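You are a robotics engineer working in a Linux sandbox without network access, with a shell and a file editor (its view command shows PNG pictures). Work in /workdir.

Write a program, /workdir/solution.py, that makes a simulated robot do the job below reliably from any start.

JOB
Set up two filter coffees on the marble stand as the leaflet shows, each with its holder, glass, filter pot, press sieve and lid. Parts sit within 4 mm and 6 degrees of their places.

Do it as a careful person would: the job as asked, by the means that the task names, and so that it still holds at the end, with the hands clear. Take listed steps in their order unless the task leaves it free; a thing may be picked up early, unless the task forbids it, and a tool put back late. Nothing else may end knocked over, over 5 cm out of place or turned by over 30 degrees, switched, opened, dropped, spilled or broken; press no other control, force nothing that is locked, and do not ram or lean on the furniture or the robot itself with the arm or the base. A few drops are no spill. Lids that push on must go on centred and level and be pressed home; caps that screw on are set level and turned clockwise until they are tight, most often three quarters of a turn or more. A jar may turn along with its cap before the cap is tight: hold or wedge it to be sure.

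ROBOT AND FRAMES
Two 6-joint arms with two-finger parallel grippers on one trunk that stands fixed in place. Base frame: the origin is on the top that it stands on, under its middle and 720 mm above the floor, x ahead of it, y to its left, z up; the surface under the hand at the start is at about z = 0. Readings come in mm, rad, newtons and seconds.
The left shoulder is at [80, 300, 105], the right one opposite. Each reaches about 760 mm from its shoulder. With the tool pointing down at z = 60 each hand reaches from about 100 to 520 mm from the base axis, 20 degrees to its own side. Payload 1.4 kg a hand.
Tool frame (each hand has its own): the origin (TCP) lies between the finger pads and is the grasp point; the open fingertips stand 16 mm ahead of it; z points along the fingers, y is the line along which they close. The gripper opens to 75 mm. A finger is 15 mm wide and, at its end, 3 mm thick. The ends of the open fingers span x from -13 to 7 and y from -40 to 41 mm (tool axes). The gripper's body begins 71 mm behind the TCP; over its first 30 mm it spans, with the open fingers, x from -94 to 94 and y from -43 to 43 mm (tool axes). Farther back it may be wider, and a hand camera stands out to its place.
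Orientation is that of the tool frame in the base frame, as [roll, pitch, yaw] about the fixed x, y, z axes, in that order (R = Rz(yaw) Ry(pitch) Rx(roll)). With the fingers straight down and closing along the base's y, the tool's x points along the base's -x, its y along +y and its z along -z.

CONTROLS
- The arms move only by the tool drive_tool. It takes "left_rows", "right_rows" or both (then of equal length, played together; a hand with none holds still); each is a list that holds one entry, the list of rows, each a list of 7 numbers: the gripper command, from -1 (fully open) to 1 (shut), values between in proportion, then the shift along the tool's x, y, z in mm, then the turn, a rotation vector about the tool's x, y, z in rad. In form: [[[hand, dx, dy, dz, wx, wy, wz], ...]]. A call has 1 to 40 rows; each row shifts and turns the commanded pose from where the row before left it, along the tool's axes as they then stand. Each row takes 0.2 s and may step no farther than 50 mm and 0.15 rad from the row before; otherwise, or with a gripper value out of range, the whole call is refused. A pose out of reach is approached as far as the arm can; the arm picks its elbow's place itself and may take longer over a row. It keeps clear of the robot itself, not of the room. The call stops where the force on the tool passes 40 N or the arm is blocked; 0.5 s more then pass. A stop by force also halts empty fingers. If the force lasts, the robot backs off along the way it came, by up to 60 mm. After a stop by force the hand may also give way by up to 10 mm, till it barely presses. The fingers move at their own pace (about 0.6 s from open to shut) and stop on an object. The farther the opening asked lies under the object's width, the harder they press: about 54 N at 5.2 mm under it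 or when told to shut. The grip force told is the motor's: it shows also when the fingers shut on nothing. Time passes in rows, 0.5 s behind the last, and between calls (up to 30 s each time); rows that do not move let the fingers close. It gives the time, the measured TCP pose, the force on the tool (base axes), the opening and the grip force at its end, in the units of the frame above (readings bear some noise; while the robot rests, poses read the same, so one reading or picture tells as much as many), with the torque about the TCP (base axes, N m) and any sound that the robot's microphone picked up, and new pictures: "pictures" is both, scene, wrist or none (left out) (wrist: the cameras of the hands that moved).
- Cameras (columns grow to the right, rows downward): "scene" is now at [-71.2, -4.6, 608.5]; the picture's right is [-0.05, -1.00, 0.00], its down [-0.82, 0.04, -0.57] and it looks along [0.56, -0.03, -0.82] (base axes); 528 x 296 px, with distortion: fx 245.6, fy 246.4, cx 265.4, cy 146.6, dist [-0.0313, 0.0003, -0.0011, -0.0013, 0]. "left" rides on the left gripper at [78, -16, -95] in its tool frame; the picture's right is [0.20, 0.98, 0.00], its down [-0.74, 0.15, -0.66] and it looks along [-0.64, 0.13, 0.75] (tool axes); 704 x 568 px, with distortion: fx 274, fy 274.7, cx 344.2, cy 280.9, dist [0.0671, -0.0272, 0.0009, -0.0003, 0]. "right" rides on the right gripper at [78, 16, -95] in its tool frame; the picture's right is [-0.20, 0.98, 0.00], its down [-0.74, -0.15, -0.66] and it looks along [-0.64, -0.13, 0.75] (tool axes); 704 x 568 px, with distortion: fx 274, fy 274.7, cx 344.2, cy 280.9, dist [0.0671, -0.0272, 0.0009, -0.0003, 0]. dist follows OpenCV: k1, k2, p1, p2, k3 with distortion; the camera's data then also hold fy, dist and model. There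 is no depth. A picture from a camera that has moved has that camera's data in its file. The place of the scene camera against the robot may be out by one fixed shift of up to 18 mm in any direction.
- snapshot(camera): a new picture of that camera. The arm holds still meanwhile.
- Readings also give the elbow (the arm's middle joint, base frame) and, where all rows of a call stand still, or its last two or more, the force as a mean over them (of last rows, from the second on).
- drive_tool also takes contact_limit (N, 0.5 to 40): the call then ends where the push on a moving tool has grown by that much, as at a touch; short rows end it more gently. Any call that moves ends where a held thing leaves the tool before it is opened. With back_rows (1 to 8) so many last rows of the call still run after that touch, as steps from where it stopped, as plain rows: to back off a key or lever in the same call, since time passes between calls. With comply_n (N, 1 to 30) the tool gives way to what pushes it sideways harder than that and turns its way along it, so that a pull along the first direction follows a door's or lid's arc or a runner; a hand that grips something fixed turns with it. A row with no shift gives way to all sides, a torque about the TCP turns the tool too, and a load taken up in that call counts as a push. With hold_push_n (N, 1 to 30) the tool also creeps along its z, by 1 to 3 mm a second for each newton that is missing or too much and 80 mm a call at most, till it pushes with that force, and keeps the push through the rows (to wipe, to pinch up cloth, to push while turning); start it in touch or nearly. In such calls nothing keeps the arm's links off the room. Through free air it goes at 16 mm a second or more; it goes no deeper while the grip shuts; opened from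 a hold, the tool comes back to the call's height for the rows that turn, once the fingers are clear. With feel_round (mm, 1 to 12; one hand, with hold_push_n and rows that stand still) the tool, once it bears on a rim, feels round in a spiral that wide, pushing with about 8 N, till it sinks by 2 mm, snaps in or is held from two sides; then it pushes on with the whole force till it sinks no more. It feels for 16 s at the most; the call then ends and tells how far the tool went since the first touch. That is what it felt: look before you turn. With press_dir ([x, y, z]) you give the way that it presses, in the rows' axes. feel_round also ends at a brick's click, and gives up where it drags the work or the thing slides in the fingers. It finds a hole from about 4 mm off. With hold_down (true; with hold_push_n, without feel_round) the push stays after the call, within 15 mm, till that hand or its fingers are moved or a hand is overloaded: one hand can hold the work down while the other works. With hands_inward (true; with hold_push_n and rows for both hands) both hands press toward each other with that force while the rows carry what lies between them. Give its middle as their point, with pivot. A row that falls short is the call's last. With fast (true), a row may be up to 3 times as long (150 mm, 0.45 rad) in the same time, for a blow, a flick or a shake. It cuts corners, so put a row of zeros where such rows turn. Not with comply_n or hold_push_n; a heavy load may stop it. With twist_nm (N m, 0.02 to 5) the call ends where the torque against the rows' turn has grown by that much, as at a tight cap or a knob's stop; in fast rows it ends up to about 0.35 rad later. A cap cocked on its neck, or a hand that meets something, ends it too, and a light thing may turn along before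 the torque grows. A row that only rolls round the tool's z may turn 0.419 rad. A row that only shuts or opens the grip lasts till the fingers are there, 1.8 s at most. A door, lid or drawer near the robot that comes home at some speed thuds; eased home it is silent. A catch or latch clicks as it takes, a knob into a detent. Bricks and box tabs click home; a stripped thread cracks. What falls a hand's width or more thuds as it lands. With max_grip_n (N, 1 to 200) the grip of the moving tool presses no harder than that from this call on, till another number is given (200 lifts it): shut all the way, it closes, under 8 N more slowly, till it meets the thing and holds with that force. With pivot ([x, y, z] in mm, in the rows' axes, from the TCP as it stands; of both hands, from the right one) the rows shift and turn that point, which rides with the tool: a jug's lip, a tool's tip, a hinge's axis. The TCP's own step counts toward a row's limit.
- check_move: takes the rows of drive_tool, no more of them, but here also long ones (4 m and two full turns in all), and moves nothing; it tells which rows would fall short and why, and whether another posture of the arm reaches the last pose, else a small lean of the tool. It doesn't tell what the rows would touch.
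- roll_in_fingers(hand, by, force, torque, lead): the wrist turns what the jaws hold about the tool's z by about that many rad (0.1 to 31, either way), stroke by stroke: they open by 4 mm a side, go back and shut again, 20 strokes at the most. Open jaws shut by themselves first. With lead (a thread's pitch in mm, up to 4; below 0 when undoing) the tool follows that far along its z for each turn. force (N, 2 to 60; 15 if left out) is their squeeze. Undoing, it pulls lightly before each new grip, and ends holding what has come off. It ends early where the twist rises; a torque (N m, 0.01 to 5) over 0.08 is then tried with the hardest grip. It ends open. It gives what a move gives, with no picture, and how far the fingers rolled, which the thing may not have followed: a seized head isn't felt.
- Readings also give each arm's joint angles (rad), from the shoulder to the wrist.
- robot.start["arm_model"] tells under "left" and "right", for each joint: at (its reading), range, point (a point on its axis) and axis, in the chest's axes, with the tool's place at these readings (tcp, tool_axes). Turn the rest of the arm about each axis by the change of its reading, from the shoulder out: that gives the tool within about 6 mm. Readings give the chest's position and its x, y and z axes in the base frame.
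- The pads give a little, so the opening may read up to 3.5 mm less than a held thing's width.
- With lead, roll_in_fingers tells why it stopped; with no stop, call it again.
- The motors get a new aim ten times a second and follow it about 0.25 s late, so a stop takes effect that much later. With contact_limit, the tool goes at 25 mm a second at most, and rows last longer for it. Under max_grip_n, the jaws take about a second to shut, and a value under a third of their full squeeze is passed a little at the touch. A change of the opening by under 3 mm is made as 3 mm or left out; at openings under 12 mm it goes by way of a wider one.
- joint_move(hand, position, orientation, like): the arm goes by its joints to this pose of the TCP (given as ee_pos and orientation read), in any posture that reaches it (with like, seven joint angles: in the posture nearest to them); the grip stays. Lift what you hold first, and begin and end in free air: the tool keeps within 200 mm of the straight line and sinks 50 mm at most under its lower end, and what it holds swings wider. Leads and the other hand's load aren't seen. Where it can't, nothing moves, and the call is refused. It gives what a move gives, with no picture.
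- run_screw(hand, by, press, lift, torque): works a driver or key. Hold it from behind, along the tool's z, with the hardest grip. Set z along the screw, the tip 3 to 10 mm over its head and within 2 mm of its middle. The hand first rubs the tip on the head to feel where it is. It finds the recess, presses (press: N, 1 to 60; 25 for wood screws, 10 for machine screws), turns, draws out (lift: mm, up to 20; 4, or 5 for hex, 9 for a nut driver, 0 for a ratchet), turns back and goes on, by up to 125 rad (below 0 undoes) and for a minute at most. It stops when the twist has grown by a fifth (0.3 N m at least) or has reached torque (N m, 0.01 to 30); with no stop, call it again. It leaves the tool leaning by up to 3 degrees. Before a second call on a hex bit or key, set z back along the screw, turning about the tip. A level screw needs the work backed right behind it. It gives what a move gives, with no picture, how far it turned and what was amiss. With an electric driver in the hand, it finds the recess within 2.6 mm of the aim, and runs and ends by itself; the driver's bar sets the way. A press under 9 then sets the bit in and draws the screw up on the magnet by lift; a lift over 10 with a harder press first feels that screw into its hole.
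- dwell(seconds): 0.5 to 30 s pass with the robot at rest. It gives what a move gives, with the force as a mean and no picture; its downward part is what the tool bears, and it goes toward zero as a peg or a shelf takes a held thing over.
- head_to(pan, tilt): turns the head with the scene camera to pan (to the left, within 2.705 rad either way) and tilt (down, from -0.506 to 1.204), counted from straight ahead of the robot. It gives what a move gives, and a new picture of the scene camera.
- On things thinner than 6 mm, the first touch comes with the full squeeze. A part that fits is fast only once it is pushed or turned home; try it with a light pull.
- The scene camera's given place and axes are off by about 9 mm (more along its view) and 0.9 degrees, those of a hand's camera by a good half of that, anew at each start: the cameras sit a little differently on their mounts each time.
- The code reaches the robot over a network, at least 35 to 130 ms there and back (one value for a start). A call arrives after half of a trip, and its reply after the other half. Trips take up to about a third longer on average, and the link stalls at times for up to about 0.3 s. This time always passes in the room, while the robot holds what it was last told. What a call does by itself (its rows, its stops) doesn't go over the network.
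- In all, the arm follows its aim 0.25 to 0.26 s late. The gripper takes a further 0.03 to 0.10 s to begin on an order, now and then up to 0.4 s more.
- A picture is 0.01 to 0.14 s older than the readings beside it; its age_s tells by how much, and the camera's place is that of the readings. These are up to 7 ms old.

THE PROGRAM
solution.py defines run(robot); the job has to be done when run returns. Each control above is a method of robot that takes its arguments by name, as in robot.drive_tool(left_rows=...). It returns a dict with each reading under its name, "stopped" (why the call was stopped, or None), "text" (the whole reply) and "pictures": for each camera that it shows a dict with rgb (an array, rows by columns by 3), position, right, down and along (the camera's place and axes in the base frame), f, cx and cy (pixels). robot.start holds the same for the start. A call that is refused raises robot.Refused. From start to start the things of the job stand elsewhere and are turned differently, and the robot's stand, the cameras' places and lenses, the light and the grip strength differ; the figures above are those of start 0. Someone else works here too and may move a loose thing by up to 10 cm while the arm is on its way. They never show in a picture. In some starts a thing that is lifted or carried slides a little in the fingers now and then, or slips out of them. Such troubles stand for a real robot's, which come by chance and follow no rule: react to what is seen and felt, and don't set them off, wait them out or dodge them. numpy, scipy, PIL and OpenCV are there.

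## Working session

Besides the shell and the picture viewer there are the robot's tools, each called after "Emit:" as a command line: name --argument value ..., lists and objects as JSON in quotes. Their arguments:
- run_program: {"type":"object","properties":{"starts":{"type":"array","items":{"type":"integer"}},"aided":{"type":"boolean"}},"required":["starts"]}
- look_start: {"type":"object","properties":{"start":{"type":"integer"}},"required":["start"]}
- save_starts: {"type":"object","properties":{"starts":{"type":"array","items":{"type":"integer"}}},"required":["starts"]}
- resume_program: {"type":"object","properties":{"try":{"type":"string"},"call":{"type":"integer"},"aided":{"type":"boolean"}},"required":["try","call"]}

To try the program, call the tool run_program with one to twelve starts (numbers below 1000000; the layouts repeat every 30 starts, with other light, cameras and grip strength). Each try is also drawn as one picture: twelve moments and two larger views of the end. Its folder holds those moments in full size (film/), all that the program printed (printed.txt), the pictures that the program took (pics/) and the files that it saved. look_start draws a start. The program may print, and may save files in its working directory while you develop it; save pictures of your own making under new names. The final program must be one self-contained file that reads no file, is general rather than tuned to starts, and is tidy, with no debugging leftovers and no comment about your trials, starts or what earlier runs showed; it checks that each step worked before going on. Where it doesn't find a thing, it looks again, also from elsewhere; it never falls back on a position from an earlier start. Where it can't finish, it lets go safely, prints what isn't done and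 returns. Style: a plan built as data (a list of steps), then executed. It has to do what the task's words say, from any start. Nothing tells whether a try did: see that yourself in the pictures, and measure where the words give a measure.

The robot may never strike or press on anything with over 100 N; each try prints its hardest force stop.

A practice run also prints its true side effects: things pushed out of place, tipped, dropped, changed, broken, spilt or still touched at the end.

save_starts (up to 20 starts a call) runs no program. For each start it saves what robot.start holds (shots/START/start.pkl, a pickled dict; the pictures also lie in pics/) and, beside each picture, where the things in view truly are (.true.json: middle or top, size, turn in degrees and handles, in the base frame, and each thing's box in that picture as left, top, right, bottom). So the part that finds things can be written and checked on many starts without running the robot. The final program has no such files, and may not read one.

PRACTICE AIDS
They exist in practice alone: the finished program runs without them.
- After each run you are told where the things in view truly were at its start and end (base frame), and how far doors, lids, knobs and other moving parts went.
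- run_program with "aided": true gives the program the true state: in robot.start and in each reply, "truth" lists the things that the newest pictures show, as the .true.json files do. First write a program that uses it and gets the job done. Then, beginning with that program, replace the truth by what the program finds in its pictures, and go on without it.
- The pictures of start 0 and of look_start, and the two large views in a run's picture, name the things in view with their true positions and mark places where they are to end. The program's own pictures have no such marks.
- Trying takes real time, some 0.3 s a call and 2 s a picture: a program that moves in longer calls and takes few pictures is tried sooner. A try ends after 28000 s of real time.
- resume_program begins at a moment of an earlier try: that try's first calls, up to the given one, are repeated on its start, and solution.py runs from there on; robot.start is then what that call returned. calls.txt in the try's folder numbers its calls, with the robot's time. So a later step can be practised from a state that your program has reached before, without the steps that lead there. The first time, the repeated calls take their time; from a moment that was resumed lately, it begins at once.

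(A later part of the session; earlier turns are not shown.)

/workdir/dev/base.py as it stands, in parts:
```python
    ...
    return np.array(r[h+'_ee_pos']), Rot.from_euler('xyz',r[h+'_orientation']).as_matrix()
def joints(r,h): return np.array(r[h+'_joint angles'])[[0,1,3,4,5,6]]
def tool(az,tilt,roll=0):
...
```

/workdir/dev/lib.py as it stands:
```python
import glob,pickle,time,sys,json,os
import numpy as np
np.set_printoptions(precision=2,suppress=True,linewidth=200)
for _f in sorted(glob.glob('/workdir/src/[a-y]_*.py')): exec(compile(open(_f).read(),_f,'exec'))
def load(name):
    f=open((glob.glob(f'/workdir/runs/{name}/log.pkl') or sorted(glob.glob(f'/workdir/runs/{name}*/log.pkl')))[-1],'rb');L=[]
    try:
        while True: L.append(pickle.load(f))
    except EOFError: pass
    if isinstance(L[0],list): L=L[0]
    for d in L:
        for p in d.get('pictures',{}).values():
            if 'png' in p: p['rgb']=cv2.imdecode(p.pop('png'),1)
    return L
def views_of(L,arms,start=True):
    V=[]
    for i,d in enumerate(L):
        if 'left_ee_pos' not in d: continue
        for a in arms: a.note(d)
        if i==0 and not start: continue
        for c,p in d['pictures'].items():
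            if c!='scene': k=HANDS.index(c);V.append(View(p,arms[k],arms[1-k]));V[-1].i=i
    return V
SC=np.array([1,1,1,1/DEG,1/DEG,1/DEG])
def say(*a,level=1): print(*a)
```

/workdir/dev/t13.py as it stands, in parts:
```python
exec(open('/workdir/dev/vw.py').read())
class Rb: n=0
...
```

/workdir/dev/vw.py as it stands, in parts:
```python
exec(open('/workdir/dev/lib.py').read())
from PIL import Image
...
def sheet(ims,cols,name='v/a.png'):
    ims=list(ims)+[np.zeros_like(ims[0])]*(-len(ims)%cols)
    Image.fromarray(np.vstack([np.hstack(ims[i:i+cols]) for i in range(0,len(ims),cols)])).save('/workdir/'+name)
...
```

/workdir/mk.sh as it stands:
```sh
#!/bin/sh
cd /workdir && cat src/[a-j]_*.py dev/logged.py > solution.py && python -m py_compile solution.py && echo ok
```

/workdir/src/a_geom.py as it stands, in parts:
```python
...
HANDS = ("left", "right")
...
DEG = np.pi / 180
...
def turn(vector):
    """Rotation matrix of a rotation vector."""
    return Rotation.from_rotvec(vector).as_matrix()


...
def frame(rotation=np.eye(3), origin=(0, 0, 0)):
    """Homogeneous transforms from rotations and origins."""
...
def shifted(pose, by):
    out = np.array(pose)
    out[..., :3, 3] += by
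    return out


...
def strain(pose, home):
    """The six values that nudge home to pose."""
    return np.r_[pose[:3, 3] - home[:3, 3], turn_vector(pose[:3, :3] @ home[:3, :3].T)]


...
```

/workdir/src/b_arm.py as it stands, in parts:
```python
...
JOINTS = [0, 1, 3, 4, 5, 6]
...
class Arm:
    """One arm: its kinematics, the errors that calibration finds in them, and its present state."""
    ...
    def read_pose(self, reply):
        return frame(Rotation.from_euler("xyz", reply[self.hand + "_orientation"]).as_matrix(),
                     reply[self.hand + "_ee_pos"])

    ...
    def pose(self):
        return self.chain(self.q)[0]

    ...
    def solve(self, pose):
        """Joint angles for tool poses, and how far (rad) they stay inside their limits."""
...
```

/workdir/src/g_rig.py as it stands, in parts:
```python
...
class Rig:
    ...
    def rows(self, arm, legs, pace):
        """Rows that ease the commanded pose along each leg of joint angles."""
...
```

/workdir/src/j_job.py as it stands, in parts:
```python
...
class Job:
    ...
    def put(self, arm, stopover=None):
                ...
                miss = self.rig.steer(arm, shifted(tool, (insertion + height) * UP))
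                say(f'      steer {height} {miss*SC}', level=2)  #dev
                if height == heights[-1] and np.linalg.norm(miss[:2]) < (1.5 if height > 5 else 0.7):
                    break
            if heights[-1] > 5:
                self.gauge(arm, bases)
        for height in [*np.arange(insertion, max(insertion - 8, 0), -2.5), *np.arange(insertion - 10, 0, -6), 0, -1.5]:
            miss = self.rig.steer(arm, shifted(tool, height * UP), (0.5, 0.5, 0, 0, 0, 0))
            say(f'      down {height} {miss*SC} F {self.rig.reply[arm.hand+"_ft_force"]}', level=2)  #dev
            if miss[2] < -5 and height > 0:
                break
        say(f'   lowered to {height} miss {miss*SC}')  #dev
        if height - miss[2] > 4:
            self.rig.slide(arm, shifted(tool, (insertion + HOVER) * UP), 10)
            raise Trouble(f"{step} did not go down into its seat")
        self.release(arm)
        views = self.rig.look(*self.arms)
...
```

Emit:
run_program --starts '[0,1]'

```text
start 0: the program ran to its end; ended at 105 s after 24 calls; force stops 0; side effects: filtre holder0 is still touched; picture: runs/010_start0/film.png
truly, at the start (base frame, mm): marble stand middle [279.0, -122.0, 9.0], turned 178.0 degrees; glass holder middle [224.0, 271.0, 31.0], turned -166.0 degrees; coffee glass middle [465.0, 162.0, 50.0], turned 37.0 degrees; filter pot middle [456.0, 29.0, 39.0], turned -168.0 degrees; press sieve middle [362.0, 135.0, 27.0], turned -90.0 degrees; filter lid middle [204.0, 27.0, 22.0], turned 31.0 degrees; glass holder middle [301.0, -488.0, 34.0], turned -20.0 degrees; coffee glass middle [433.0, -515.0, 50.0], turned -151.0 degrees; filter pot middle [448.0, -304.0, 35.0], turned 130.0 degrees; press sieve middle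 [409.0, -412.0, 27.0], turned -94.0 degrees; filter lid middle [246.0, -380.0, 26.0], turned -130.0 degrees; left filter coffee parts board middle [357.0, 135.0, 5.0], turned -90.0 degrees; right filter coffee parts board middle [355.0, -443.0, 5.0], turned -88.0 degrees
truly, at the end (base frame, mm): marble stand middle [279.0, -122.0, 9.0], turned 178.0 degrees; glass holder middle [225.0, 271.0, 31.0], turned -165.0 degrees; coffee glass middle [465.0, 162.0, 50.0], turned 37.0 degrees; filter pot middle [456.0, 29.0, 39.0], turned -168.0 degrees; press sieve middle [362.0, 135.0, 27.0], turned -90.0 degrees; filter lid middle [204.0, 27.0, 22.0], turned 31.0 degrees; glass holder middle [301.0, -488.0, 34.0], turned -20.0 degrees; coffee glass middle [433.0, -515.0, 50.0], turned -151.0 degrees; filter pot middle [448.0, -304.0, 35.0], turned 130.0 degrees; press sieve middle [409.0, -412.0, 27.0], turned -94.0 degrees; filter lid middle [246.0, -380.0, 26.0], turned -130.0 degrees; left filter coffee parts board middle [357.0, 135.0, 5.0], turned -90.0 degrees; right filter coffee parts board middle [355.0, -443.0, 5.0], turned -88.0 degrees
Traceback (most recent call last):
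  File "solution.py", line 1655, in run
    try: _run(R)
         ~~~~^^^
  File "solution.py", line 1626, in run
    job.work_on(step)
    ~~~~~~~~~~~^^^^^^
  File "solution.py", line 1604, in work_on
    self.take(step, arm, grasp)
    ~~~~~~~~~^^^^^^^^^^^^^^^^^^
  File "solution.py", line 1500, in take
    self.rise(arm)
    ~~~~~~~~~^^^^^
  File "solution.py", line 1504, in rise
    q, spare = arm.solve(shifted(arm.pose, np.outer(np.arange(20, 70, 5), UP)))
                         ~~~~~~~^^^^^^^^^^^^^^^^^^^^^^^^^^^^^^^^^^^^^^^^^^^^^^
  File "solution.py", line 80, in shifted
    out[..., :3, 3] += by
ValueError: non-broadcastable output operand with shape (3,) doesn't match the broadcast shape (10,3)

calls 24 pics 29 wall 164 robot 122 cpu 42

start 1: the program ran to its end; ended at 105 s after 24 calls; force stops 0; side effects: filtre holder0 is still touched; picture: runs/010_start1/film.png
truly, at the start (base frame, mm): marble stand middle [363.0, 88.0, 9.0], turned -24.0 degrees; coffee glass middle [417.0, 409.0, 50.0], turned -51.0 degrees; filter pot middle [308.0, 463.0, 34.0], turned 10.0 degrees; press sieve middle [344.0, 232.0, 27.0], turned 6.0 degrees; filter lid middle [183.0, 264.0, 16.0], turned 100.0 degrees; glass holder middle [281.0, -271.0, 34.0], turned 122.0 degrees; coffee glass middle [485.0, -375.0, 27.0], turned -6.0 degrees; filter pot middle [378.0, -111.0, 39.0], turned -6.0 degrees; press sieve middle [356.0, -200.0, 27.0], turned -81.0 degrees; filter lid middle [207.0, -179.0, 26.0], turned -29.0 degrees; left filter coffee parts board middle [354.0, 324.0, 5.0], turned -88.0 degrees; right filter coffee parts board middle [351.0, -201.0, 5.0], turned -81.0 degrees; filter coffee leaflet middle [624.0, 19.0, 133.0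], turned -89.0 degrees
truly, at the end (base frame, mm): marble stand middle [363.0, 88.0, 9.0], turned -24.0 degrees; glass holder middle [189.0, 380.0, 24.0], turned 16.0 degrees; coffee glass middle [417.0, 409.0, 50.0], turned -51.0 degrees; filter pot middle [308.0, 463.0, 34.0], turned 10.0 degrees; press sieve middle [344.0, 232.0, 27.0], turned 6.0 degrees; filter lid middle [183.0, 264.0, 16.0], turned 100.0 degrees; glass holder middle [281.0, -271.0, 34.0], turned 122.0 degrees; coffee glass middle [485.0, -375.0, 27.0], turned -6.0 degrees; filter pot middle [378.0, -111.0, 39.0], turned -6.0 degrees; press sieve middle [356.0, -200.0, 27.0], turned -81.0 degrees; filter lid middle [207.0, -179.0, 26.0], turned -29.0 degrees; left filter coffee parts board middle [354.0, 324.0, 5.0], turned -88.0 degrees; right filter coffee parts board middle [351.0, -201.0, 5.0], turned -81.0 degrees
Traceback (most recent call last):
  File "solution.py", line 1655, in run
    try: _run(R)
         ~~~~^^^
  File "solution.py", line 1626, in run
    job.work_on(step)
    ~~~~~~~~~~~^^^^^^
  File "solution.py", line 1604, in work_on
    self.take(step, arm, grasp)
    ~~~~~~~~~^^^^^^^^^^^^^^^^^^
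  File "solution.py", line 1500, in take
    self.rise(arm)
    ~~~~~~~~~^^^^^
  File "solution.py", line 1504, in rise
    q, spare = arm.solve(shifted(arm.pose, np.outer(np.arange(20, 70, 5), UP)))
                         ~~~~~~~^^^^^^^^^^^^^^^^^^^^^^^^^^^^^^^^^^^^^^^^^^^^^^
  File "solution.py", line 80, in shifted
    out[..., :3, 3] += by
ValueError: non-broadcastable output operand with shape (3,) doesn't match the broadcast shape (10,3)

calls 24 pics 29 wall 165 robot 124 cpu 41
```

```bash
cd /workdir && python - <<'E'
s=open('src/a_geom.py').read()
s=s.replace("""    out = np.array(pose)
    out[..., :3, 3] += by
    return out
""","""    return frame(pose[..., :3, :3], pose[..., :3, 3] + by)
""")
open('src/a_geom.py','w').write(s)
E
./mk.sh; cat runs/010_start0/notes.txt runs/010_start1/notes.txt
```

```text
ok
[13] found the left coffee's holder 0.73 [222.75 274.79  25.09] tilt 16
[13] found the right coffee's glass 0.55 [ 433.25 -511.6    51.26] tilt 0
[13] found the right coffee's holder 0.67 [ 291.35 -482.73   27.76] tilt 2
[13] found the right coffee's sieve 0.68 [ 408.38 -409.55   27.85] tilt 1
[13] found the left coffee's glass 0.52 [457.63 167.52  51.17] tilt 1
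[13] found the right coffee's lid 0.74 [ 244.97 -378.51   26.25] tilt 1
[13] found the left coffee's sieve 0.67 [354.3  139.83  28.3 ] tilt 1
[13] found the right coffee's pot 0.79 [ 446.25 -300.     35.44] tilt 20
[13] found the left coffee's pot 0.78 [450.05  34.06  39.71] tilt 1
[13] found the left coffee's lid 0.86 [197.73  28.98  21.97] tilt 16
[15] the left coffee's holder call 15
[15]    plan 0.39 left lean -10 tilt 16 direct
[18]    sight holder 0.81 moved [1.6  1.8  0.04] tilt 11.5
[20]    sight holder 0.76 moved [ 1.18 -0.41 -0.09] tilt 11.8
[24]    gripped 58.8 16.1 miss [ 0.89  0.39 -0.95] then [ 0.3   1.13 -0.38]
[13] found the right coffee's glass 0.58 [ 470.04 -384.15   27.33] tilt 86
[13] found the left coffee's pot 0.83 [306.01 459.71  34.96] tilt 17
[13] found the right coffee's holder 0.72 [ 270.83 -285.52   27.87] tilt 0
[13] found the left coffee's glass 0.65 [413.89 403.75  51.05] tilt 0
[13] found the left coffee's holder 0.75 [175.87 376.44  18.24] tilt 2
[13] found the right coffee's sieve 0.65 [ 342.52 -206.85   27.73] tilt 0
[13] found the right coffee's lid 0.81 [ 193.03 -183.39   26.39] tilt 1
[13] found the right coffee's pot 0.85 [ 365.84 -117.67   39.74] tilt 1
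[13] found the left coffee's lid 0.85 [177.1  261.92  16.57] tilt 0
[13] found the left coffee's sieve 0.74 [337.64 227.38  27.89] tilt 0
[15] the left coffee's holder call 15
[15]    plan 0.62 left lean 20 tilt 2 direct
[18]    sight holder 0.84 moved [1.09 0.31 0.71] tilt 2.4
[20]    sight holder 0.82 moved [ 0.8  -0.28 -0.61] tilt 0.8
[24]    gripped 57.7 16.2 miss [-0.28 -0.11  0.15] then [ 0.35 -0.13  1.05]
```

Emit:
run_program --starts '[0,1]'

```text
start 0: the program ran to its end; ended at 306 s after 136 calls; force stops 0; side effects: filtre glass0 is still touched; picture: runs/011_start0/film.png
truly, at the start (base frame, mm): marble stand middle [279.0, -122.0, 9.0], turned 178.0 degrees; glass holder middle [224.0, 271.0, 31.0], turned -166.0 degrees; coffee glass middle [465.0, 162.0, 50.0], turned 37.0 degrees; filter pot middle [456.0, 29.0, 39.0], turned -168.0 degrees; press sieve middle [362.0, 135.0, 27.0], turned -90.0 degrees; filter lid middle [204.0, 27.0, 22.0], turned 31.0 degrees; glass holder middle [301.0, -488.0, 34.0], turned -20.0 degrees; coffee glass middle [433.0, -515.0, 50.0], turned -151.0 degrees; filter pot middle [448.0, -304.0, 35.0], turned 130.0 degrees; press sieve middle [409.0, -412.0, 27.0], turned -94.0 degrees; filter lid middle [246.0, -380.0, 26.0], turned -130.0 degrees; left filter coffee parts board middle [357.0, 135.0, 5.0], turned -90.0 degrees; right filter coffee parts board middle [355.0, -443.0, 5.0], turned -88.0 degrees
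truly, at the end (base frame, mm): marble stand middle [279.0, -122.0, 9.0], turned 178.0 degrees; glass holder middle [213.0, -119.0, 32.0], turned 179.0 degrees; coffee glass middle [223.0, -121.0, 105.0], turned 12.0 degrees; filter pot middle [456.0, 29.0, 39.0], turned -168.0 degrees; press sieve middle [362.0, 135.0, 27.0], turned -90.0 degrees; filter lid middle [204.0, 27.0, 22.0], turned 31.0 degrees; glass holder middle [344.0, -123.0, 32.0], turned -3.0 degrees; coffee glass middle [433.0, -515.0, 50.0], turned -151.0 degrees; filter pot middle [448.0, -304.0, 35.0], turned 130.0 degrees; press sieve middle [409.0, -412.0, 27.0], turned -94.0 degrees; filter lid middle [246.0, -380.0, 26.0], turned -130.0 degrees; right filter coffee parts board middle [355.0, -443.0, 5.0], turned -88.0 degrees; left filter coffee parts board middle [357.0, 135.0, 5.0], turned -90.0 degrees; filter coffee leaflet middle [620.0, -134.0, 133.0], turned -92.0 degrees
the left coffee's glass did not go down into its seat
the left coffee's glass did not go down into its seat
Traceback (most recent call last):
  File "solution.py", line 1624, in run
    job.work_on(step)
    ~~~~~~~~~~~^^^^^^
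  File "solution.py", line 1597, in work_on
    return self.put(holding[0])
           ~~~~~~~~^^^^^^^^^^^^
  File "solution.py", line 1578, in put
    raise Trouble(f"{step} did not go down into its seat")
<run_path>.Trouble: the left coffee's glass did not go down into its seat

During handling of the above exception, another exception occurred:

Traceback (most recent call last):
  File "solution.py", line 1653, in run
    try: _run(R)
         ~~~~^^^
  File "solution.py", line 1627, in run
    job.recover()
    ~~~~~~~~~~~^^
  File "solution.py", line 1613, in recover
    self.rig.slide(arm, backed(arm.pose, 30))
    ~~~~~~~~~~~~~~^^^^^^^^^^^^^^^^^^^^^^^^^^^
  File "solution.py", line 917, in slide
    raise Trouble("a straight move leads out of reach")
<run_path>.Trouble: a straight move leads out of reach

calls 136 pics 53 wall 454 robot 408 cpu 47

start 1: the program ran to its end; ended at 374 s after 163 calls; force stops 1, the hardest at 45 N; side effects: none; picture: runs/011_start1/film.png
truly, at the start (base frame, mm): marble stand middle [363.0, 88.0, 9.0], turned -24.0 degrees; coffee glass middle [417.0, 409.0, 50.0], turned -51.0 degrees; filter pot middle [308.0, 463.0, 34.0], turned 10.0 degrees; press sieve middle [344.0, 232.0, 27.0], turned 6.0 degrees; filter lid middle [183.0, 264.0, 16.0], turned 100.0 degrees; glass holder middle [281.0, -271.0, 34.0], turned 122.0 degrees; coffee glass middle [485.0, -375.0, 27.0], turned -6.0 degrees; filter pot middle [378.0, -111.0, 39.0], turned -6.0 degrees; press sieve middle [356.0, -200.0, 27.0], turned -81.0 degrees; filter lid middle [207.0, -179.0, 26.0], turned -29.0 degrees; left filter coffee parts board middle [354.0, 324.0, 5.0], turned -88.0 degrees; right filter coffee parts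 board middle [351.0, -201.0, 5.0], turned -81.0 degrees; filter coffee leaflet middle [624.0, 19.0, 133.0], turned -89.0 degrees
truly, at the end (base frame, mm): marble stand middle [363.0, 88.0, 9.0], turned -24.0 degrees; glass holder middle [423.0, 61.0, 32.0], turned -24.0 degrees; coffee glass middle [415.0, 65.0, 52.0], turned -67.0 degrees; filter pot middle [308.0, 463.0, 34.0], turned 10.0 degrees; press sieve middle [344.0, 232.0, 27.0], turned 6.0 degrees; filter lid middle [183.0, 264.0, 16.0], turned 100.0 degrees; glass holder middle [304.0, 115.0, 32.0], turned 152.0 degrees; coffee glass middle [368.0, -393.0, 27.0], turned 166.0 degrees; filter pot middle [374.0, -129.0, 39.0], turned -5.0 degrees; press sieve middle [355.0, -205.0, 27.0], turned -82.0 degrees; filter lid middle [204.0, -200.0, 26.0], turned -28.0 degrees; left filter coffee parts board middle [354.0, 324.0, 5.0], turned -88.0 degrees; right filter coffee parts board middle [348.0, -220.0, 5.0], turned -81.0 degrees
a move was cut short: stopped in row 2 (right hand): the force on the tool passed its limit at 45 N (the readings are from after the stop); the commanded pose is now the measured one
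no hand can move the glass
calls 163 pics 61 wall 537 robot 486 cpu 52
```

```bash
cd /workdir; cat runs/011_start0/notes.txt | cut -c1-170 | sed -n 11,200p
```

```text
[15] the left coffee's holder call 15
[15]    plan 0.39 left lean -10 tilt 15 direct
[18]    sight holder 0.79 moved [1.66 1.42 0.97] tilt 12.7
[20]    sight holder 0.76 moved [ 1.05 -0.41  0.33] tilt 13.0
[26]    gripped 58.7 15.6 miss [0.44 0.29 0.62] then [0.43 0.29 0.4 ]
[31]    gauge held 0.70 [-0.3  -0.99  0.04  2.03  0.97  3.29] | stand 0.87 [-0.63  0.39  0.51]
[32]       steer 14 [-1.99 -1.44  1.07 -0.23 -0.1  -0.01]
[33]       steer 11 [ 0.32 -1.53  2.84 -0.48 -0.23 -0.19]
[34]       steer 8 [ 0.17  0.53 -0.47 -0.06  0.2  -0.01]
[35]       steer 6 [ 0.79  0.78 -1.3  -0.02  0.1   0.19]
[36]    gauge held 0.71 [-0.87  0.62 -0.12 -1.37 -0.33 -0.31] | stand 0.85 [-0.13 -0.07  0.23]
[37]       steer 4 [ 0.86 -0.51  1.75 -0.14 -0.02 -0.07]
[38]       steer 2.5 [ 0.22  0.23 -0.96  0.09  0.11  0.01]
[39]       down 7.0 [ 0.71 -0.61 -0.26 -0.14 -0.03  0.04] F [1.6, -2.3, -0.8]
[40]       down 4.5 [ 0.46 -0.03 -1.07 -0.22 -0.11  0.05] F [1.1, -2.0, 0.2]
[41]       down 2.0 [-0.58 -0.02  0.16 -0.02 -0.08  0.04] F [-1.5, 3.4, -0.6]
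[42]       down 0 [ 0.23 -0.51 -0.74 -0.1  -0.04  0.2 ] F [0.8, -1.3, -0.6]
[43]       down -1.5 [-1.1  -0.31 -0.11  0.15  0.06  0.18] F [0.0, -1.5, 0.5]
[43]    lowered to -1.5 miss [-1.1  -0.31 -0.11  0.15  0.06  0.18]
[47]    sight holder 0.77 moved [-0.77 -0.53 -1.23] tilt 1.2
[47]    placed 0.78 off place [-0.38 -0.2  -3.32 -0.72  0.75  0.21] off seat [-0.38 -0.2  -3.32]
[47] the right coffee's holder call 47
[47]    plan 0.68 right lean 10 tilt 2 direct
[51]    sight holder 0.77 moved [ 0.41 -0.6   0.05] tilt 2.8
[53]    sight holder 0.79 moved [ 1.5  -0.21  0.22] tilt 3.0
[58]    gripped 58.5 15.6 miss [0.71 0.54 0.74] then [0.38 0.18 1.24]
[62]    gauge held 0.74 [ 0.8  -1.54 -0.7  -0.85 -0.26 -3.69] | stand 0.87 [ 1.53 -1.   -0.17]
[63]       steer 14 [ 0.08  1.52 -0.96  0.07  0.13 -0.3 ]
[64]       steer 11 [-0.4   0.83 -0.36  0.1  -0.06  0.28]
[65]       steer 8 [-0.37  0.22 -0.45  0.04  0.01  0.3 ]
[66]       steer 6 [ 1.33 -0.57  1.16 -0.02 -0.2  -0.01]
[67]    gauge held 0.73 [-0.07  0.2   0.52 -0.49  0.52  0.34] | stand 0.86 [-0.56  0.55 -0.04]
[68]       steer 4 [-0.56  2.03  1.84 -0.   -0.22  0.29]
[69]       steer 2.5 [ 0.09 -1.06 -0.44  0.01 -0.05 -0.11]
[70]       steer 2.5 [ 1.04 -0.94  0.86 -0.03  0.02 -0.19]
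[71]       steer 2.5 [-1.11 -0.56  0.18 -0.11  0.09 -0.06]
[72]       steer 2.5 [ 0.07 -0.06  0.86  0.08  0.06 -0.1 ]
[73]       down 7.0 [ 0.24 -0.03 -0.73  0.12 -0.04  0.02] F [-3.7, -3.2, -1.8]
[74]       down 4.5 [-0.33 -0.39 -2.03  0.15 -0.09  0.02] F [-1.6, 0.4, -0.1]
[75]       down 2.0 [-0.2  -0.24 -1.63  0.04  0.09 -0.04] F [3.6, 1.5, 0.0]
[76]       down 0 [-0.56 -0.12 -1.64  0.03  0.29  0.01] F [-1.2, -1.6, 0.1]
[77]       down -1.5 [-0.57 -0.12 -1.73 -0.    0.35  0.01] F [-1.1, -0.5, -1.5]
[77]    lowered to -1.5 miss [-0.57 -0.12 -1.73 -0.    0.35  0.01]
[81]    sight holder 0.82 moved [-1.31  1.06 -3.09] tilt 2.6
[81]    placed 0.80 off place [ 0.49  1.8  -3.4   1.84 -2.09 -1.58] off seat [ 0.49  1.8  -3.4 ]
[81] the left coffee's glass call 81
[81]    plan 0.90 left lean 20 tilt 1 direct
[85]    sight glass 0.61 moved [-0.11 -1.04 -0.48] tilt 0.3
[87]    sight glass 0.62 moved [-0.23 -0.82 -0.04] tilt 0.4
[93]    gripped 56.0 15.5 miss [0.78 0.51 2.03] then [ 0.5   0.6  -0.34]
[97]    gauge held 0.62 [ 0.46  1.22 -0.48 -0.53 -0.16  0.4 ] | stand 0.77 [-1.18  0.52 -0.  ] | holder 0.64 [-1.13  0.55 -0.21]
[98]       steer 14 [-1.16 -2.5   1.2  -0.85 -0.06  0.04]
[99]       steer 11 [-0.64 -1.17  3.36 -0.6  -0.34 -0.09]
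[100]       steer 8 [-0.43 -0.3   1.05 -0.2  -0.23 -0.15]
[101]       steer 6 [ 0.07  0.58 -0.01 -0.08 -0.19 -0.05]
[102]    gauge held 0.63 [ 0.68 -0.28  0.05  0.85  0.21  1.51] | stand 0.76 [-0.22  0.29  0.11] | holder 0.62 [-0.47  0.13 -0.38]
[103]       steer 4 [ 0.76 -0.01  1.59 -0.16 -0.07  0.06]
[104]       steer 2.5 [ 0.79 -0.1   0.26 -0.27 -0.11  0.06]
[105]       steer 2.5 [ 0.54  0.22  0.27 -0.24 -0.06  0.04]
[106]       down 34.0 [ 0.82 -0.55 -0.76  0.12  0.07  0.04] F [0.3, -1.7, -1.0]
[107]       down 31.5 [ 0.64  0.46 -1.49  0.42  0.12  0.07] F [0.8, -1.7, -0.7]
[108]       down 29.0 [ 0.44  0.96 -2.48  0.42  0.12  0.07] F [0.6, -1.2, -0.3]
[109]       down 26.5 [ 0.36  0.96 -2.18  0.43  0.1   0.06] F [1.1, -1.6, -1.5]
[110]       down 24 [ 0.74 -0.17 -1.94  0.25  0.04  0.06] F [1.0, -1.1, -1.2]
[111]       down 18 [ 0.38 -0.76 -1.34  0.3   0.07  0.03] F [-0.2, -1.5, -0.9]
[112]       down 12 [ 0.23 -0.39 -3.88  0.54  0.14  0.01] F [0.1, -0.7, -1.1]
[113]       down 6 [-0.37  0.89 -5.39  0.88  0.3   0.  ] F [0.5, -0.7, -0.2]
[113]    lowered to 6 miss [-0.37  0.89 -5.39  0.88  0.3   0.  ]
[116] the left coffee's glass call 116
[120]    gauge held 0.59 [-0.97  0.2  -0.53 -0.18 -0.35  0.05] | stand 0.77 [-0.1   0.06  0.44] | holder 0.64 [-0.25 -0.51 -0.45]
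[121]       steer 14 [ 0.38 -2.33  2.52 -0.63 -0.36 -0.01]
[122]       steer 11 [-0.52  0.01  0.73 -0.26 -0.22 -0.  ]
[123]       steer 8 [ 0.21 -0.28  0.88 -0.46 -0.32 -0.01]
[124]       steer 6 [ 0.18 -0.28  1.88 -0.46 -0.33 -0.01]
[125]    gauge held 0.65 [ 0.56 -0.2   0.48  0.41  0.21  0.51] | stand 0.76 [ 0.15 -0.07  0.18] | holder 0.63 [ 0.01 -0.26  0.06]
[126]       steer 4 [-0.14 -0.56  0.39 -0.03 -0.14 -0.02]
[127]       steer 2.5 [ 0.06 -0.06 -1.09  0.02 -0.12  0.03]
[128]       down 34.0 [ 0.28  0.33  0.33  0.07 -0.08  0.06] F [1.2, -1.6, -0.9]
[129]       down 31.5 [ 0.43 -0.1  -0.29  0.02 -0.1   0.06] F [0.4, -1.5, 0.2]
[130]       down 29.0 [ 0.38 -0.02 -0.81 -0.09 -0.14  0.05] F [0.1, -1.2, 0.7]
[131]       down 26.5 [ 0.49 -0.39  0.61  0.07 -0.08  0.06] F [0.1, -0.7, -1.1]
[132]       down 24 [ 0.5  -0.26 -0.09  0.02 -0.1   0.05] F [0.4, -1.5, 0.4]
[133]       down 18 [ 0.45 -0.75 -1.19  0.05 -0.03  0.04] F [1.3, 1.9, -1.1]
[134]       down 12 [ 0.06 -0.3  -6.04  0.29  0.13  0.01] F [-0.6, 0.0, 1.6]
[134]    lowered to 12 miss [ 0.06 -0.3  -6.04  0.29  0.13  0.01]
```

View /workdir/runs/011_start0/film.png

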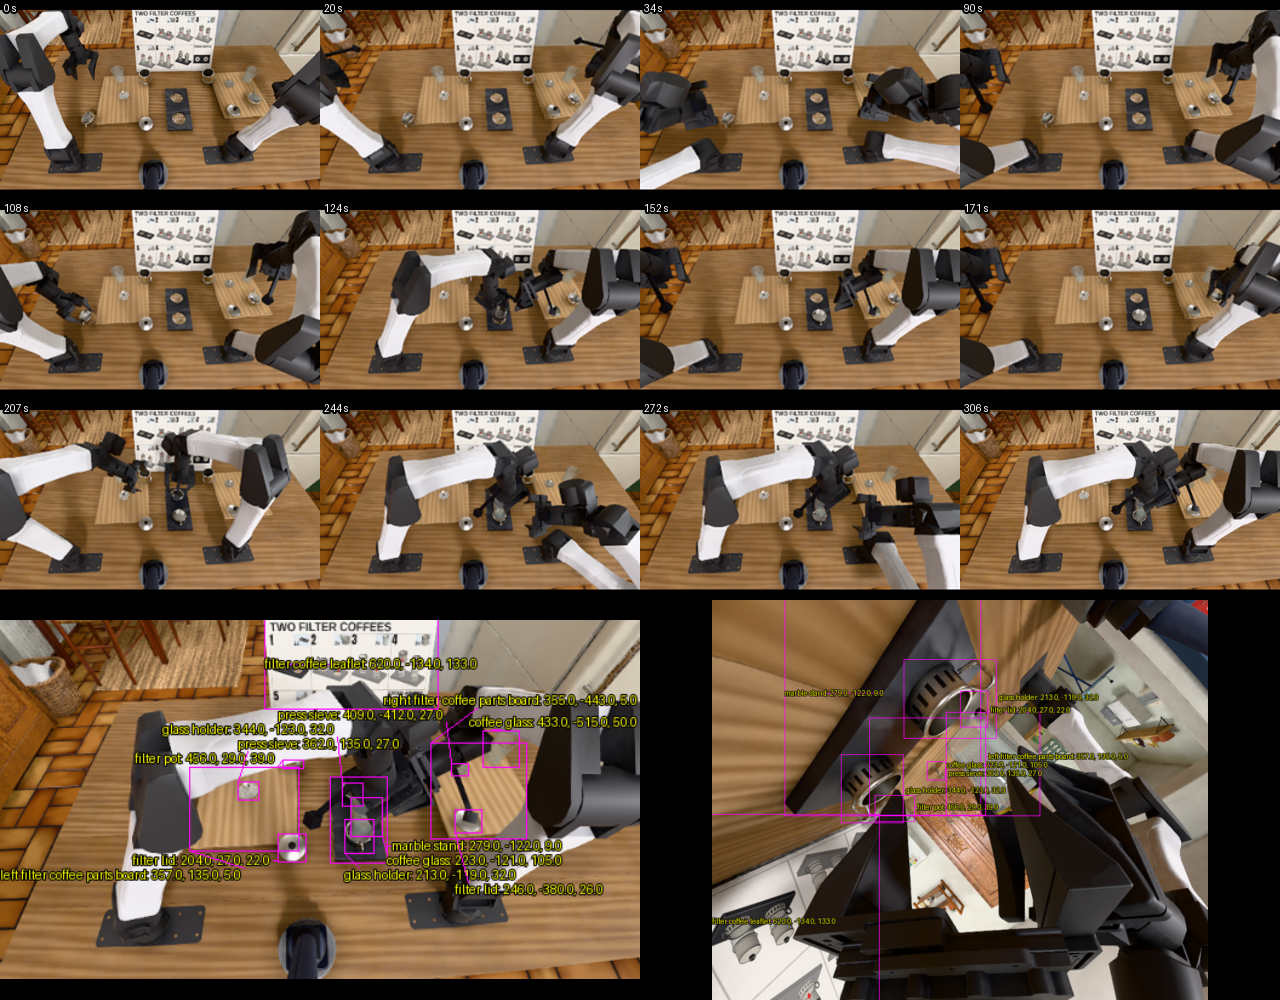

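```bash
cd /workdir && grep -v "steer" runs/011_start1/notes.txt | cut -c1-150 | sed -n 11,200p | grep -v "down [0-9]" ; grep "down" runs/011_start1/notes.txt | sed -n 11,30p
```

```text
[15] the left coffee's holder call 15
[15]    plan 0.62 left lean 20 tilt 2 direct
[18]    sight holder 0.83 moved [0.86 0.46 0.16] tilt 3.0
[20]    sight holder 0.81 moved [ 1.14 -0.09 -0.64] tilt 3.8
[24]    gripped 58.1 16.3 miss [-0.2   0.29 -0.01] then [0.29 0.37 0.78]
[29]    gauge held 0.73 [ 1.69 -0.51 -1.49  1.3   3.28  0.7 ] | stand 0.86 [ 0.4  -1.44  0.36]
[34]    gauge held 0.73 [ 0.74  0.15 -0.36  0.26  0.1  -0.77] | stand 0.86 [-0.11 -0.08  0.32]
[43]       down -1.5 [-0.42 -0.32 -0.44 -0.14  0.09 -0.09] F [-4.5, 2.8, -0.5]
[43]    lowered to -1.5 miss [-0.42 -0.32 -0.44 -0.14  0.09 -0.09]
[47]    sight holder 0.82 moved [-0.43  1.08 -2.36] tilt 2.6
[47]    placed 0.83 off place [ 0.45 -1.13 -4.16 -2.78 -1.22 -0.67] off seat [ 0.45 -1.13 -4.16]
[47] the right coffee's holder call 47
[47]    plan 0.66 right lean 40 tilt 1 direct
[51]    sight holder 0.65 moved [2.04 0.64 0.66] tilt 1.3
[53]    sight holder 0.59 moved [-0.81  1.35  1.58] tilt 1.8
[57]    gripped 57.7 16.4 miss [ 0.02 -0.44 -0.58] then [1.37 0.02 1.52]
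[62]    gauge held 0.72 [ 0.05 -1.66  0.42 -0.59  0.55 -2.3 ] | stand 0.88 [-0.85  0.62 -0.03]
[67]    gauge held 0.68 [-0.05  0.39  0.18 -0.11  0.24  0.  ] | stand 0.87 [0.4  0.27 0.08]
[74]       down -1.5 [ 0.4  -0.11  0.7   0.06  0.11 -0.09] F [-0.7, -2.4, -2.1]
[74]    lowered to -1.5 miss [ 0.4  -0.11  0.7   0.06  0.11 -0.09]
[78]    sight holder 0.79 moved [-0.35  1.33 -0.74] tilt 1.9
[78]    placed 0.78 off place [-0.78  1.   -3.29  1.1   1.13 -5.08] off seat [-0.78  1.   -3.29]
[78] the left coffee's glass call 78
[78]    plan 0.91 left lean 20 tilt 0 direct
[82]    sight glass 0.75 moved [ 0.28 -0.34  0.35] tilt 0.1
[84]    sight glass 0.71 moved [ 0.62 -0.14 -0.97] tilt 0.4
[89]    gripped 56.0 16.2 miss [-0.1   0.36  0.91] then [-0.3   0.18  1.3 ]
[93]    gauge held 0.66 [-0.3   0.68 -0.67 -1.59 -0.18 -2.23] | stand 0.75 [ 0.38 -0.48 -0.13] | holder 0.69 [ 0.47  0.03 -0.1 ]
[98]    gauge held 0.64 [ 0.46 -0.6   0.38 -0.45  0.04 -1.8 ] | stand 0.74 [ 0.21  0.36 -0.11] | holder 0.65 [ 0.4   0.55 -0.04]
[111]       down -1.5 [-0.4  -0.29 -4.53  0.27  0.46  0.05] F [0.2, 0.8, -0.8]
[111]    lowered to -1.5 miss [-0.4  -0.29 -4.53  0.27  0.46  0.05]
[115]    sight glass 0.71 moved [-0.11  0.2  -0.6 ] tilt 0.7
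[115]    placed 0.71 off place [ 1.32 -0.33 -1.65 -0.01 -0.05 19.52] off seat [-0.06  0.64  2.51]
[115] the right coffee's glass call 115
[115]    plan 0.36 right lean 90 tilt 85 stopover [ 334.1  -439.47   23.44] [0.15 0.99 0.07]
[119]    sight glass 0.56 moved [-0.24  0.71  0.57] tilt 86.2
[121]    sight glass 0.57 moved [ 0.29 -0.56 -0.86] tilt 86.0
[125]    gripped 57.0 15.9 miss [ 0.26 -0.29 -1.36] then [ 0.82 -0.58  1.79]
[129]    gauge held 0.59 [ 0.58  1.59 -0.37  0.05 -0.29  0.86]
[135]    gauge held 0.59 [-0.23  0.05  0.15 -0.   -0.04 -0.01]
[139]       down -1.5 [ 0.27 -0.06 -3.6   0.19  0.02 -0.  ] F [-0.6, 0.3, 1.3]
[139]    lowered to -1.5 miss [ 0.27 -0.06 -3.6   0.19  0.02 -0.  ]
[143]    sight glass 0.58 moved [11.8  -2.57  0.78] tilt 86.6
[143] the right coffee's glass call 143
[143]    plan 0.76 right lean 50 tilt 87 direct
[147]    sight glass 0.66 moved [  0.24  -4.   -12.13] tilt 95.7
[149]    sight glass 0.65 moved [ 0.96 -3.42 -3.41] tilt 98.7
[157] the right coffee's glass call 157
[157]    plan 0.00 left lean -180 tilt 99 direct
[102]       down 34.0 [-0.3   0.5  -1.73  0.15  0.14  0.06] F [0.5, -0.5, -1.1]
[103]       down 31.5 [-1.   -0.06 -2.34  0.24  0.28  0.  ] F [0.1, -0.2, -0.4]
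[104]       down 29.0 [-0.06 -0.78 -0.96  0.06  0.04  0.  ] F [0.5, -1.5, -1.1]
[105]       down 26.5 [-0.05 -0.84 -0.36  0.03 -0.    0.02] F [1.2, -0.9, -0.7]
[106]       down 24 [-0.71 -0.39 -2.25  0.15  0.16  0.02] F [0.0, -0.3, -0.8]
[107]       down 18 [-0.33 -0.8  -2.15  0.04  0.04  0.01] F [-0.3, -0.2, -1.3]
[108]       down 12 [-0.37 -0.8  -3.15  0.11  0.15  0.02] F [0.5, 0.2, -0.9]
[109]       down 6 [-0.23 -0.47 -3.14  0.12  0.27  0.04] F [0.9, -0.5, -1.0]
[110]       down 0 [-0.02 -0.57 -3.35  0.17  0.32  0.06] F [-3.5, 2.2, -2.0]
[111]       down -1.5 [-0.4  -0.29 -4.53  0.27  0.46  0.05] F [0.2, 0.8, -0.8]
[138]       down 0 [ 0.15 -0.26 -2.19  0.19  0.03 -0.04] F [-2.2, 1.3, 0.5]
[139]       down -1.5 [ 0.27 -0.06 -3.6   0.19  0.02 -0.  ] F [-0.6, 0.3, 1.3]
```

View /workdir/runs/011_start1/film.png

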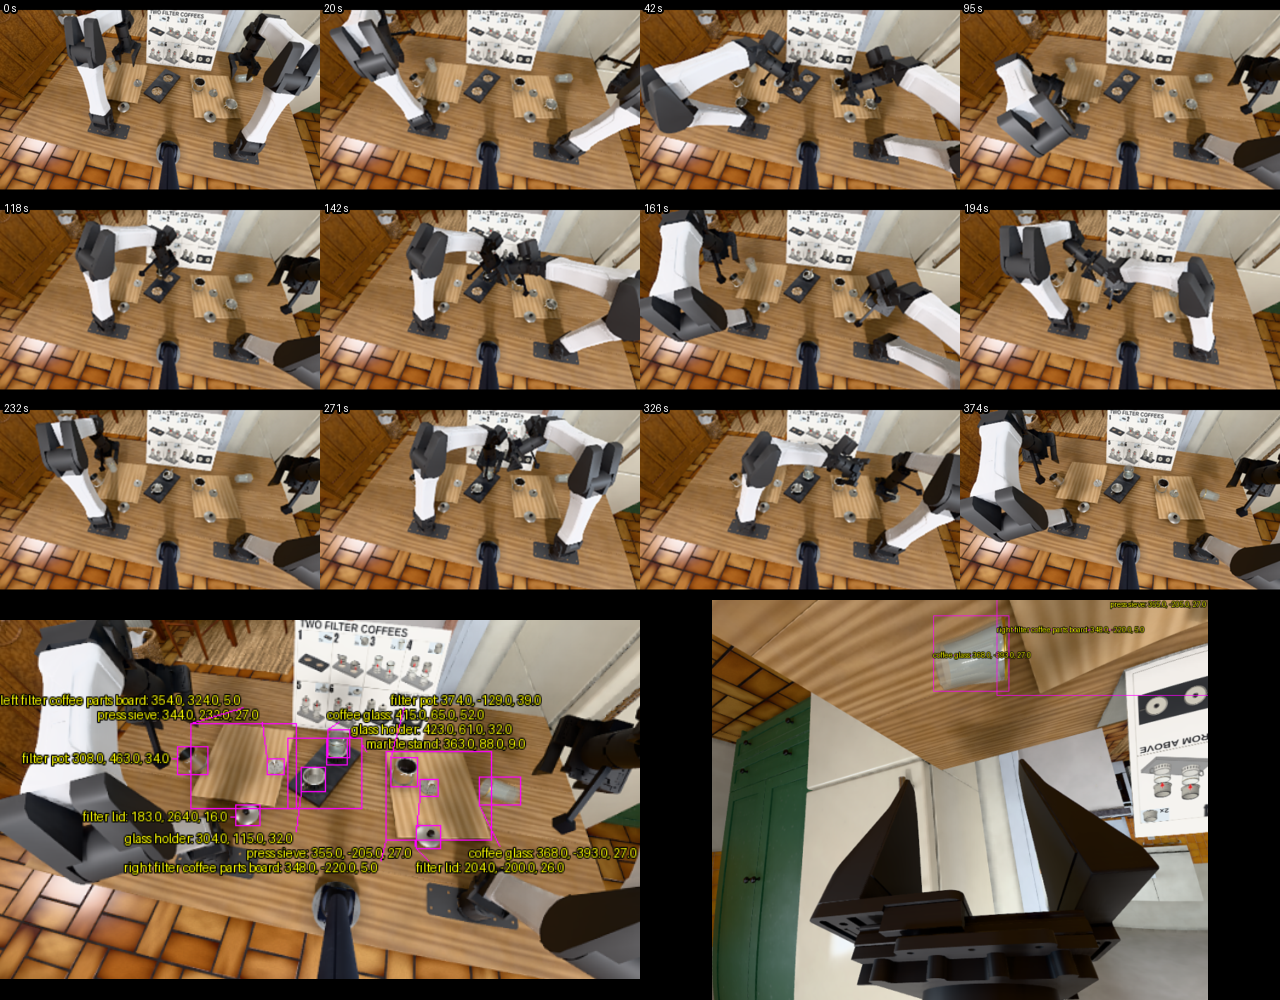

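```bash
cd /workdir && cat > dev/jt.py <<'E'
exec(open('/workdir/dev/lib.py').read())
L=load(sys.argv[1]);k=HANDS.index(sys.argv[2]);a=Arm(HANDS[k],L[0]);lo,hi=map(int,sys.argv[3:5])
aim=a.read_pose(L[0])
for i,d in enumerate(L[1:],1):
    kw=d['call'][1];rows=kw.get(a.hand+'_rows')
    for r in (rows[0] if rows else []): aim=aim@frame(turn(r[4:]),r[1:4])
    if d['stopped']: aim=a.read_pose(d)
    if lo<=i<=hi:
        q=np.array(d[a.hand+'_joint angles'])[JOINTS];m=a.solve(a.read_pose(d))[0];c=a.solve(aim)[0]
        print(i,len(rows[0]) if rows else 0,f"t{d['time_s']:.1f}",'q',m/DEG,'lag',(c-m)/DEG,'d',strain(aim,a.read_pose(d))[:3],'F',d[a.hand+'_ft_force'])
E
python dev/jt.py 011_start0 left 103 114;python dev/jt.py 011_start0 left 126 135
```

```text
103 2 t251.3 q [70.1  31.05 67.62 58.83 92.41 11.37] lag [ 0.17 -0.5  -0.36 -0.24  0.11  0.1 ] d [-0.26 -2.45  6.  ] F [0.4, -2.8, -0.4]
104 2 t252.3 q [70.09 31.15 67.49 58.97 92.38 11.37] lag [ 0.11 -0.65 -0.08 -0.57  0.13  0.06] d [ 0.34 -2.56  5.96] F [1.0, -1.8, -0.9]
105 2 t253.3 q [70.09 31.2  67.42 58.94 92.45 11.37] lag [ 0.04 -0.79  0.11 -0.72  0.05  0.02] d [ 0.67 -2.34  6.16] F [0.5, -1.2, -1.0]
106 2 t254.3 q [69.96 30.51 68.87 57.79 92.31 11.38] lag [ 0.1  -0.31 -0.48 -0.36  0.16 -0.02] d [ 0.79 -3.16  5.28] F [0.3, -1.7, -1.0]
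107 2 t255.3 q [69.93 30.4  69.49 56.98 92.24 11.33] lag [ 0.1  -0.15 -0.6  -0.09  0.22 -0.  ] d [ 0.77 -2.53  4.47] F [0.8, -1.7, -0.7]
108 2 t256.3 q [69.93 30.52 69.66 56.7  92.24 11.32] lag [ 0.05 -0.35 -0.07 -0.42  0.2  -0.04] d [ 0.87 -1.8   3.47] F [0.6, -1.2, -0.3]
109 2 t257.3 q [69.89 30.48 70.35 56.04 92.22 11.29] lag [ 0.05 -0.45  0.02 -0.41  0.2  -0.05] d [ 0.76 -1.42  3.77] F [1.1, -1.6, -1.5]
110 2 t258.3 q [69.89 30.34 71.16 55.56 92.3  11.3 ] lag [ 0.01 -0.45 -0.   -0.58  0.1  -0.1 ] d [ 1.12 -2.14  4.07] F [1.0, -1.1, -1.2]
111 2 t259.3 q [69.83 30.12 73.01 53.88 92.29 11.24] lag [ 0.03 -0.24 -0.48 -0.26  0.1  -0.07] d [ 1.13 -2.82  4.66] F [-0.2, -1.5, -0.9]
112 2 t260.8 q [69.88 29.95 74.1  52.7  92.23 11.37] lag [-0.02  0.01 -0.33 -0.41  0.16 -0.2 ] d [ 1.76 -2.6   2.06] F [0.1, -0.7, -1.1]
113 2 t262.3 q [69.92 29.93 75.21 51.24 92.39 11.27] lag [-0.05  0.11 -0.18 -0.27 -0.   -0.1 ] d [ 1.12 -1.59  0.46] F [0.5, -0.7, -0.2]
114 14 t265.7 q [69.71 30.78 63.   62.9  92.12 11.21] lag [ 0.1   0.26 -0.95  0.03  0.25 -0.09] d [ 1.12 -2.98  2.97] F [-1.2, 0.5, -2.7]
126 2 t293.1 q [69.76 31.09 67.43 58.83 89.61  3.81] lag [ 0.16 -0.4  -0.32 -0.39  0.38  0.04] d [ 0.7  -2.62  5.09] F [0.0, -0.3, -1.0]
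127 2 t294.1 q [69.81 31.13 67.38 58.78 89.6   3.8 ] lag [ 0.18 -0.41 -0.02 -0.65  0.45  0.07] d [ 0.78 -2.57  3.9 ] F [0.9, -1.4, -0.9]
128 2 t295.1 q [69.87 31.05 68.4  57.78 89.63  3.85] lag [ 0.14 -0.42 -0.15 -0.47  0.5   0.03] d [ 1.09 -2.21  4.43] F [1.2, -1.6, -0.9]
129 2 t296.1 q [69.8  30.96 68.96 57.37 89.6   3.79] lag [ 0.19 -0.41 -0.01 -0.67  0.52  0.07] d [ 0.91 -2.64  3.83] F [0.4, -1.5, 0.2]
130 2 t297.1 q [69.84 31.07 69.22 57.11 89.61  3.83] lag [ 0.12 -0.54  0.33 -1.    0.5   0.  ] d [ 1.4  -2.49  3.33] F [0.1, -1.2, 0.7]
131 2 t298.6 q [69.84 30.73 70.67 55.83 89.62  3.83] lag [ 0.1  -0.22 -0.52 -0.3   0.48 -0.01] d [ 1.67 -2.9   4.72] F [0.1, -0.7, -1.1]
132 2 t299.6 q [69.87 30.8  70.96 55.53 89.63  3.86] lag [ 0.05 -0.26 -0.29 -0.55  0.46 -0.06] d [ 2.09 -2.9   4.02] F [0.4, -1.5, 0.4]
133 2 t301.1 q [69.88 30.59 72.4  54.24 89.69  3.86] lag [ 0.03 -0.05 -0.36 -0.63  0.4  -0.07] d [ 2.28 -3.52  2.92] F [1.3, 1.9, -1.1]
134 2 t302.1 q [69.86 30.43 72.95 53.57 89.76  3.84] lag [ 0.04  0.2   0.31 -1.27  0.32 -0.05] d [ 1.94 -3.49 -1.99] F [-0.6, 0.0, 1.6]
135 12 t305.1 q [69.73 31.84 62.08 63.03 89.76  3.82] lag [ 0.12 -0.04 -0.68 -0.03  0.31 -0.09] d [ 0.8  -2.27  3.92] F [-0.6, 1.2, -1.4]
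```

```bash
cd /workdir && cat > dev/pp.py <<'E'
exec(open('/workdir/dev/vw.py').read())
# pp.py run cols scale call:cam ...
L=load(sys.argv[1]);ims=[];s=float(sys.argv[3])
for w in sys.argv[4:]:
    i,c=w.split(':');im=cv2.resize(L[int(i)]['pictures'][{'l':'left','r':'right'}[c]]['rgb'],None,fx=s,fy=s,interpolation=cv2.INTER_AREA)
    cv2.putText(im,w,(5,20),0,0.6,(255,255,0),2);ims.append(im)
sheet(ims,int(sys.argv[2]))
E
python dev/pp.py 011_start1 3 0.6 135:r 135:l 143:r 143:l 147:r 149:r; python dev/jt.py 011_start1 right 136 156 | cut -c1-12,56-200
```

```text
136 2 t325.951] lag [-0.4   0.07 -0.36  0.11  0.38 -0.11] d [ 0.85 -3.45  1.35] F [-0.1, 0.5, -0.6]
137 2 t327.055] lag [-0.37 -0.06 -0.29 -0.06  0.41 -0.12] d [ 1.37 -3.44  1.76] F [-1.6, 0.3, 0.7]
138 2 t328.038] lag [-0.49  0.27 -0.12 -0.39  0.3  -0.31] d [ 1.42 -3.79 -0.55] F [-2.2, 1.3, 0.5]
139 2 t329.046] lag [-0.43  0.41  0.06 -0.72  0.3  -0.25] d [ 1.57 -3.51 -1.95] F [-0.6, 0.3, 1.3]
140 1 t330.14 ] lag [-0.36  0.21  0.12 -0.51  0.3  -0.31] d [ 0.77 -3.01 -1.25] F [-1.0, 0.5, -0.3]
141 9 t332.615] lag [-0.14 -0.11 -0.52  0.37  0.54 -0.03] d [ 0.61 -2.51  3.14] F [0.1, -0.2, -0.5]
142 1 t333.415] lag [-0.14 -0.13 -0.5   0.37  0.54 -0.03] d [ 0.51 -2.51  3.14] F [-0.4, 1.0, -0.6]
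143 1 t334.315] lag [-0.14 -0.13 -0.5   0.37  0.54 -0.03] d [ 0.51 -2.51  3.14] F [0.6, 0.4, -0.5]
144 0 t341.416] lag [-0.13 -0.15 -0.43  0.32  0.54 -0.02] d [ 0.41 -2.41  2.94] F [0.4, -0.1, 0.7]
145 11 t344..26] lag [0.02 0.2  0.36 0.01 0.52 0.05] d [-1.34 -1.44 -0.94] F [0.4, -0.8, 0.2]
146 1 t345.126] lag [0.02 0.2  0.36 0.01 0.52 0.05] d [-1.34 -1.44 -0.94] F [-0.3, -0.5, 0.2]
147 1 t345.926] lag [0.02 0.2  0.36 0.01 0.52 0.05] d [-1.34 -1.44 -0.94] F [-0.7, -0.1, 0.1]
148 1 t347.026] lag [0.02 0.2  0.36 0.01 0.52 0.05] d [-1.34 -1.44 -0.94] F [0.3, -0.6, 0.6]
149 9 t349.48 ] lag [-0.76  1.75  0.79 -1.89  1.75  0.47] d [-0.19 -6.96 -8.11] F [-1.6, 0.7, 6.2]
150 2 t350.67 ] lag [-1.67  3.56  1.8  -4.3   3.83  1.62] d [ -1.16 -15.06 -17.15] F [0.1, 6.7, 15.9]
151 10 t353..88] lag [ -3.22   6.46   3.9  -11.42   4.44   3.74] d [ -4.47 -23.13 -40.59] F [1.8, 12.4, 32.3]
152 2 t354.279] lag [ -3.63   6.58   4.07 -11.91   4.6    3.89] d [ -5.43 -25.53 -41.37] F [1.9, 16.3, 33.4]
153 2 t355.293] lag [0. 0. 0. 0. 0. 0.] d [0. 0. 0.] F [-0.8, -0.6, 0.7]
154 0 t356.084] lag [-0.03 -0.01  0.02  0.25 -0.04 -0.08] d [-0.8 -0.3  0.2] F [-0.6, 0.4, 4.8]
155 0 t357.684] lag [-0.03  0.01  0.03  0.23 -0.04 -0.08] d [-0.8 -0.3  0.1] F [-0.5, 1.2, 5.3]
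156 1 t358.484] lag [-0.03  0.01  0.03  0.23 -0.04 -0.08] d [-0.8 -0.3  0.1] F [-0.3, 0.5, 4.8]
```

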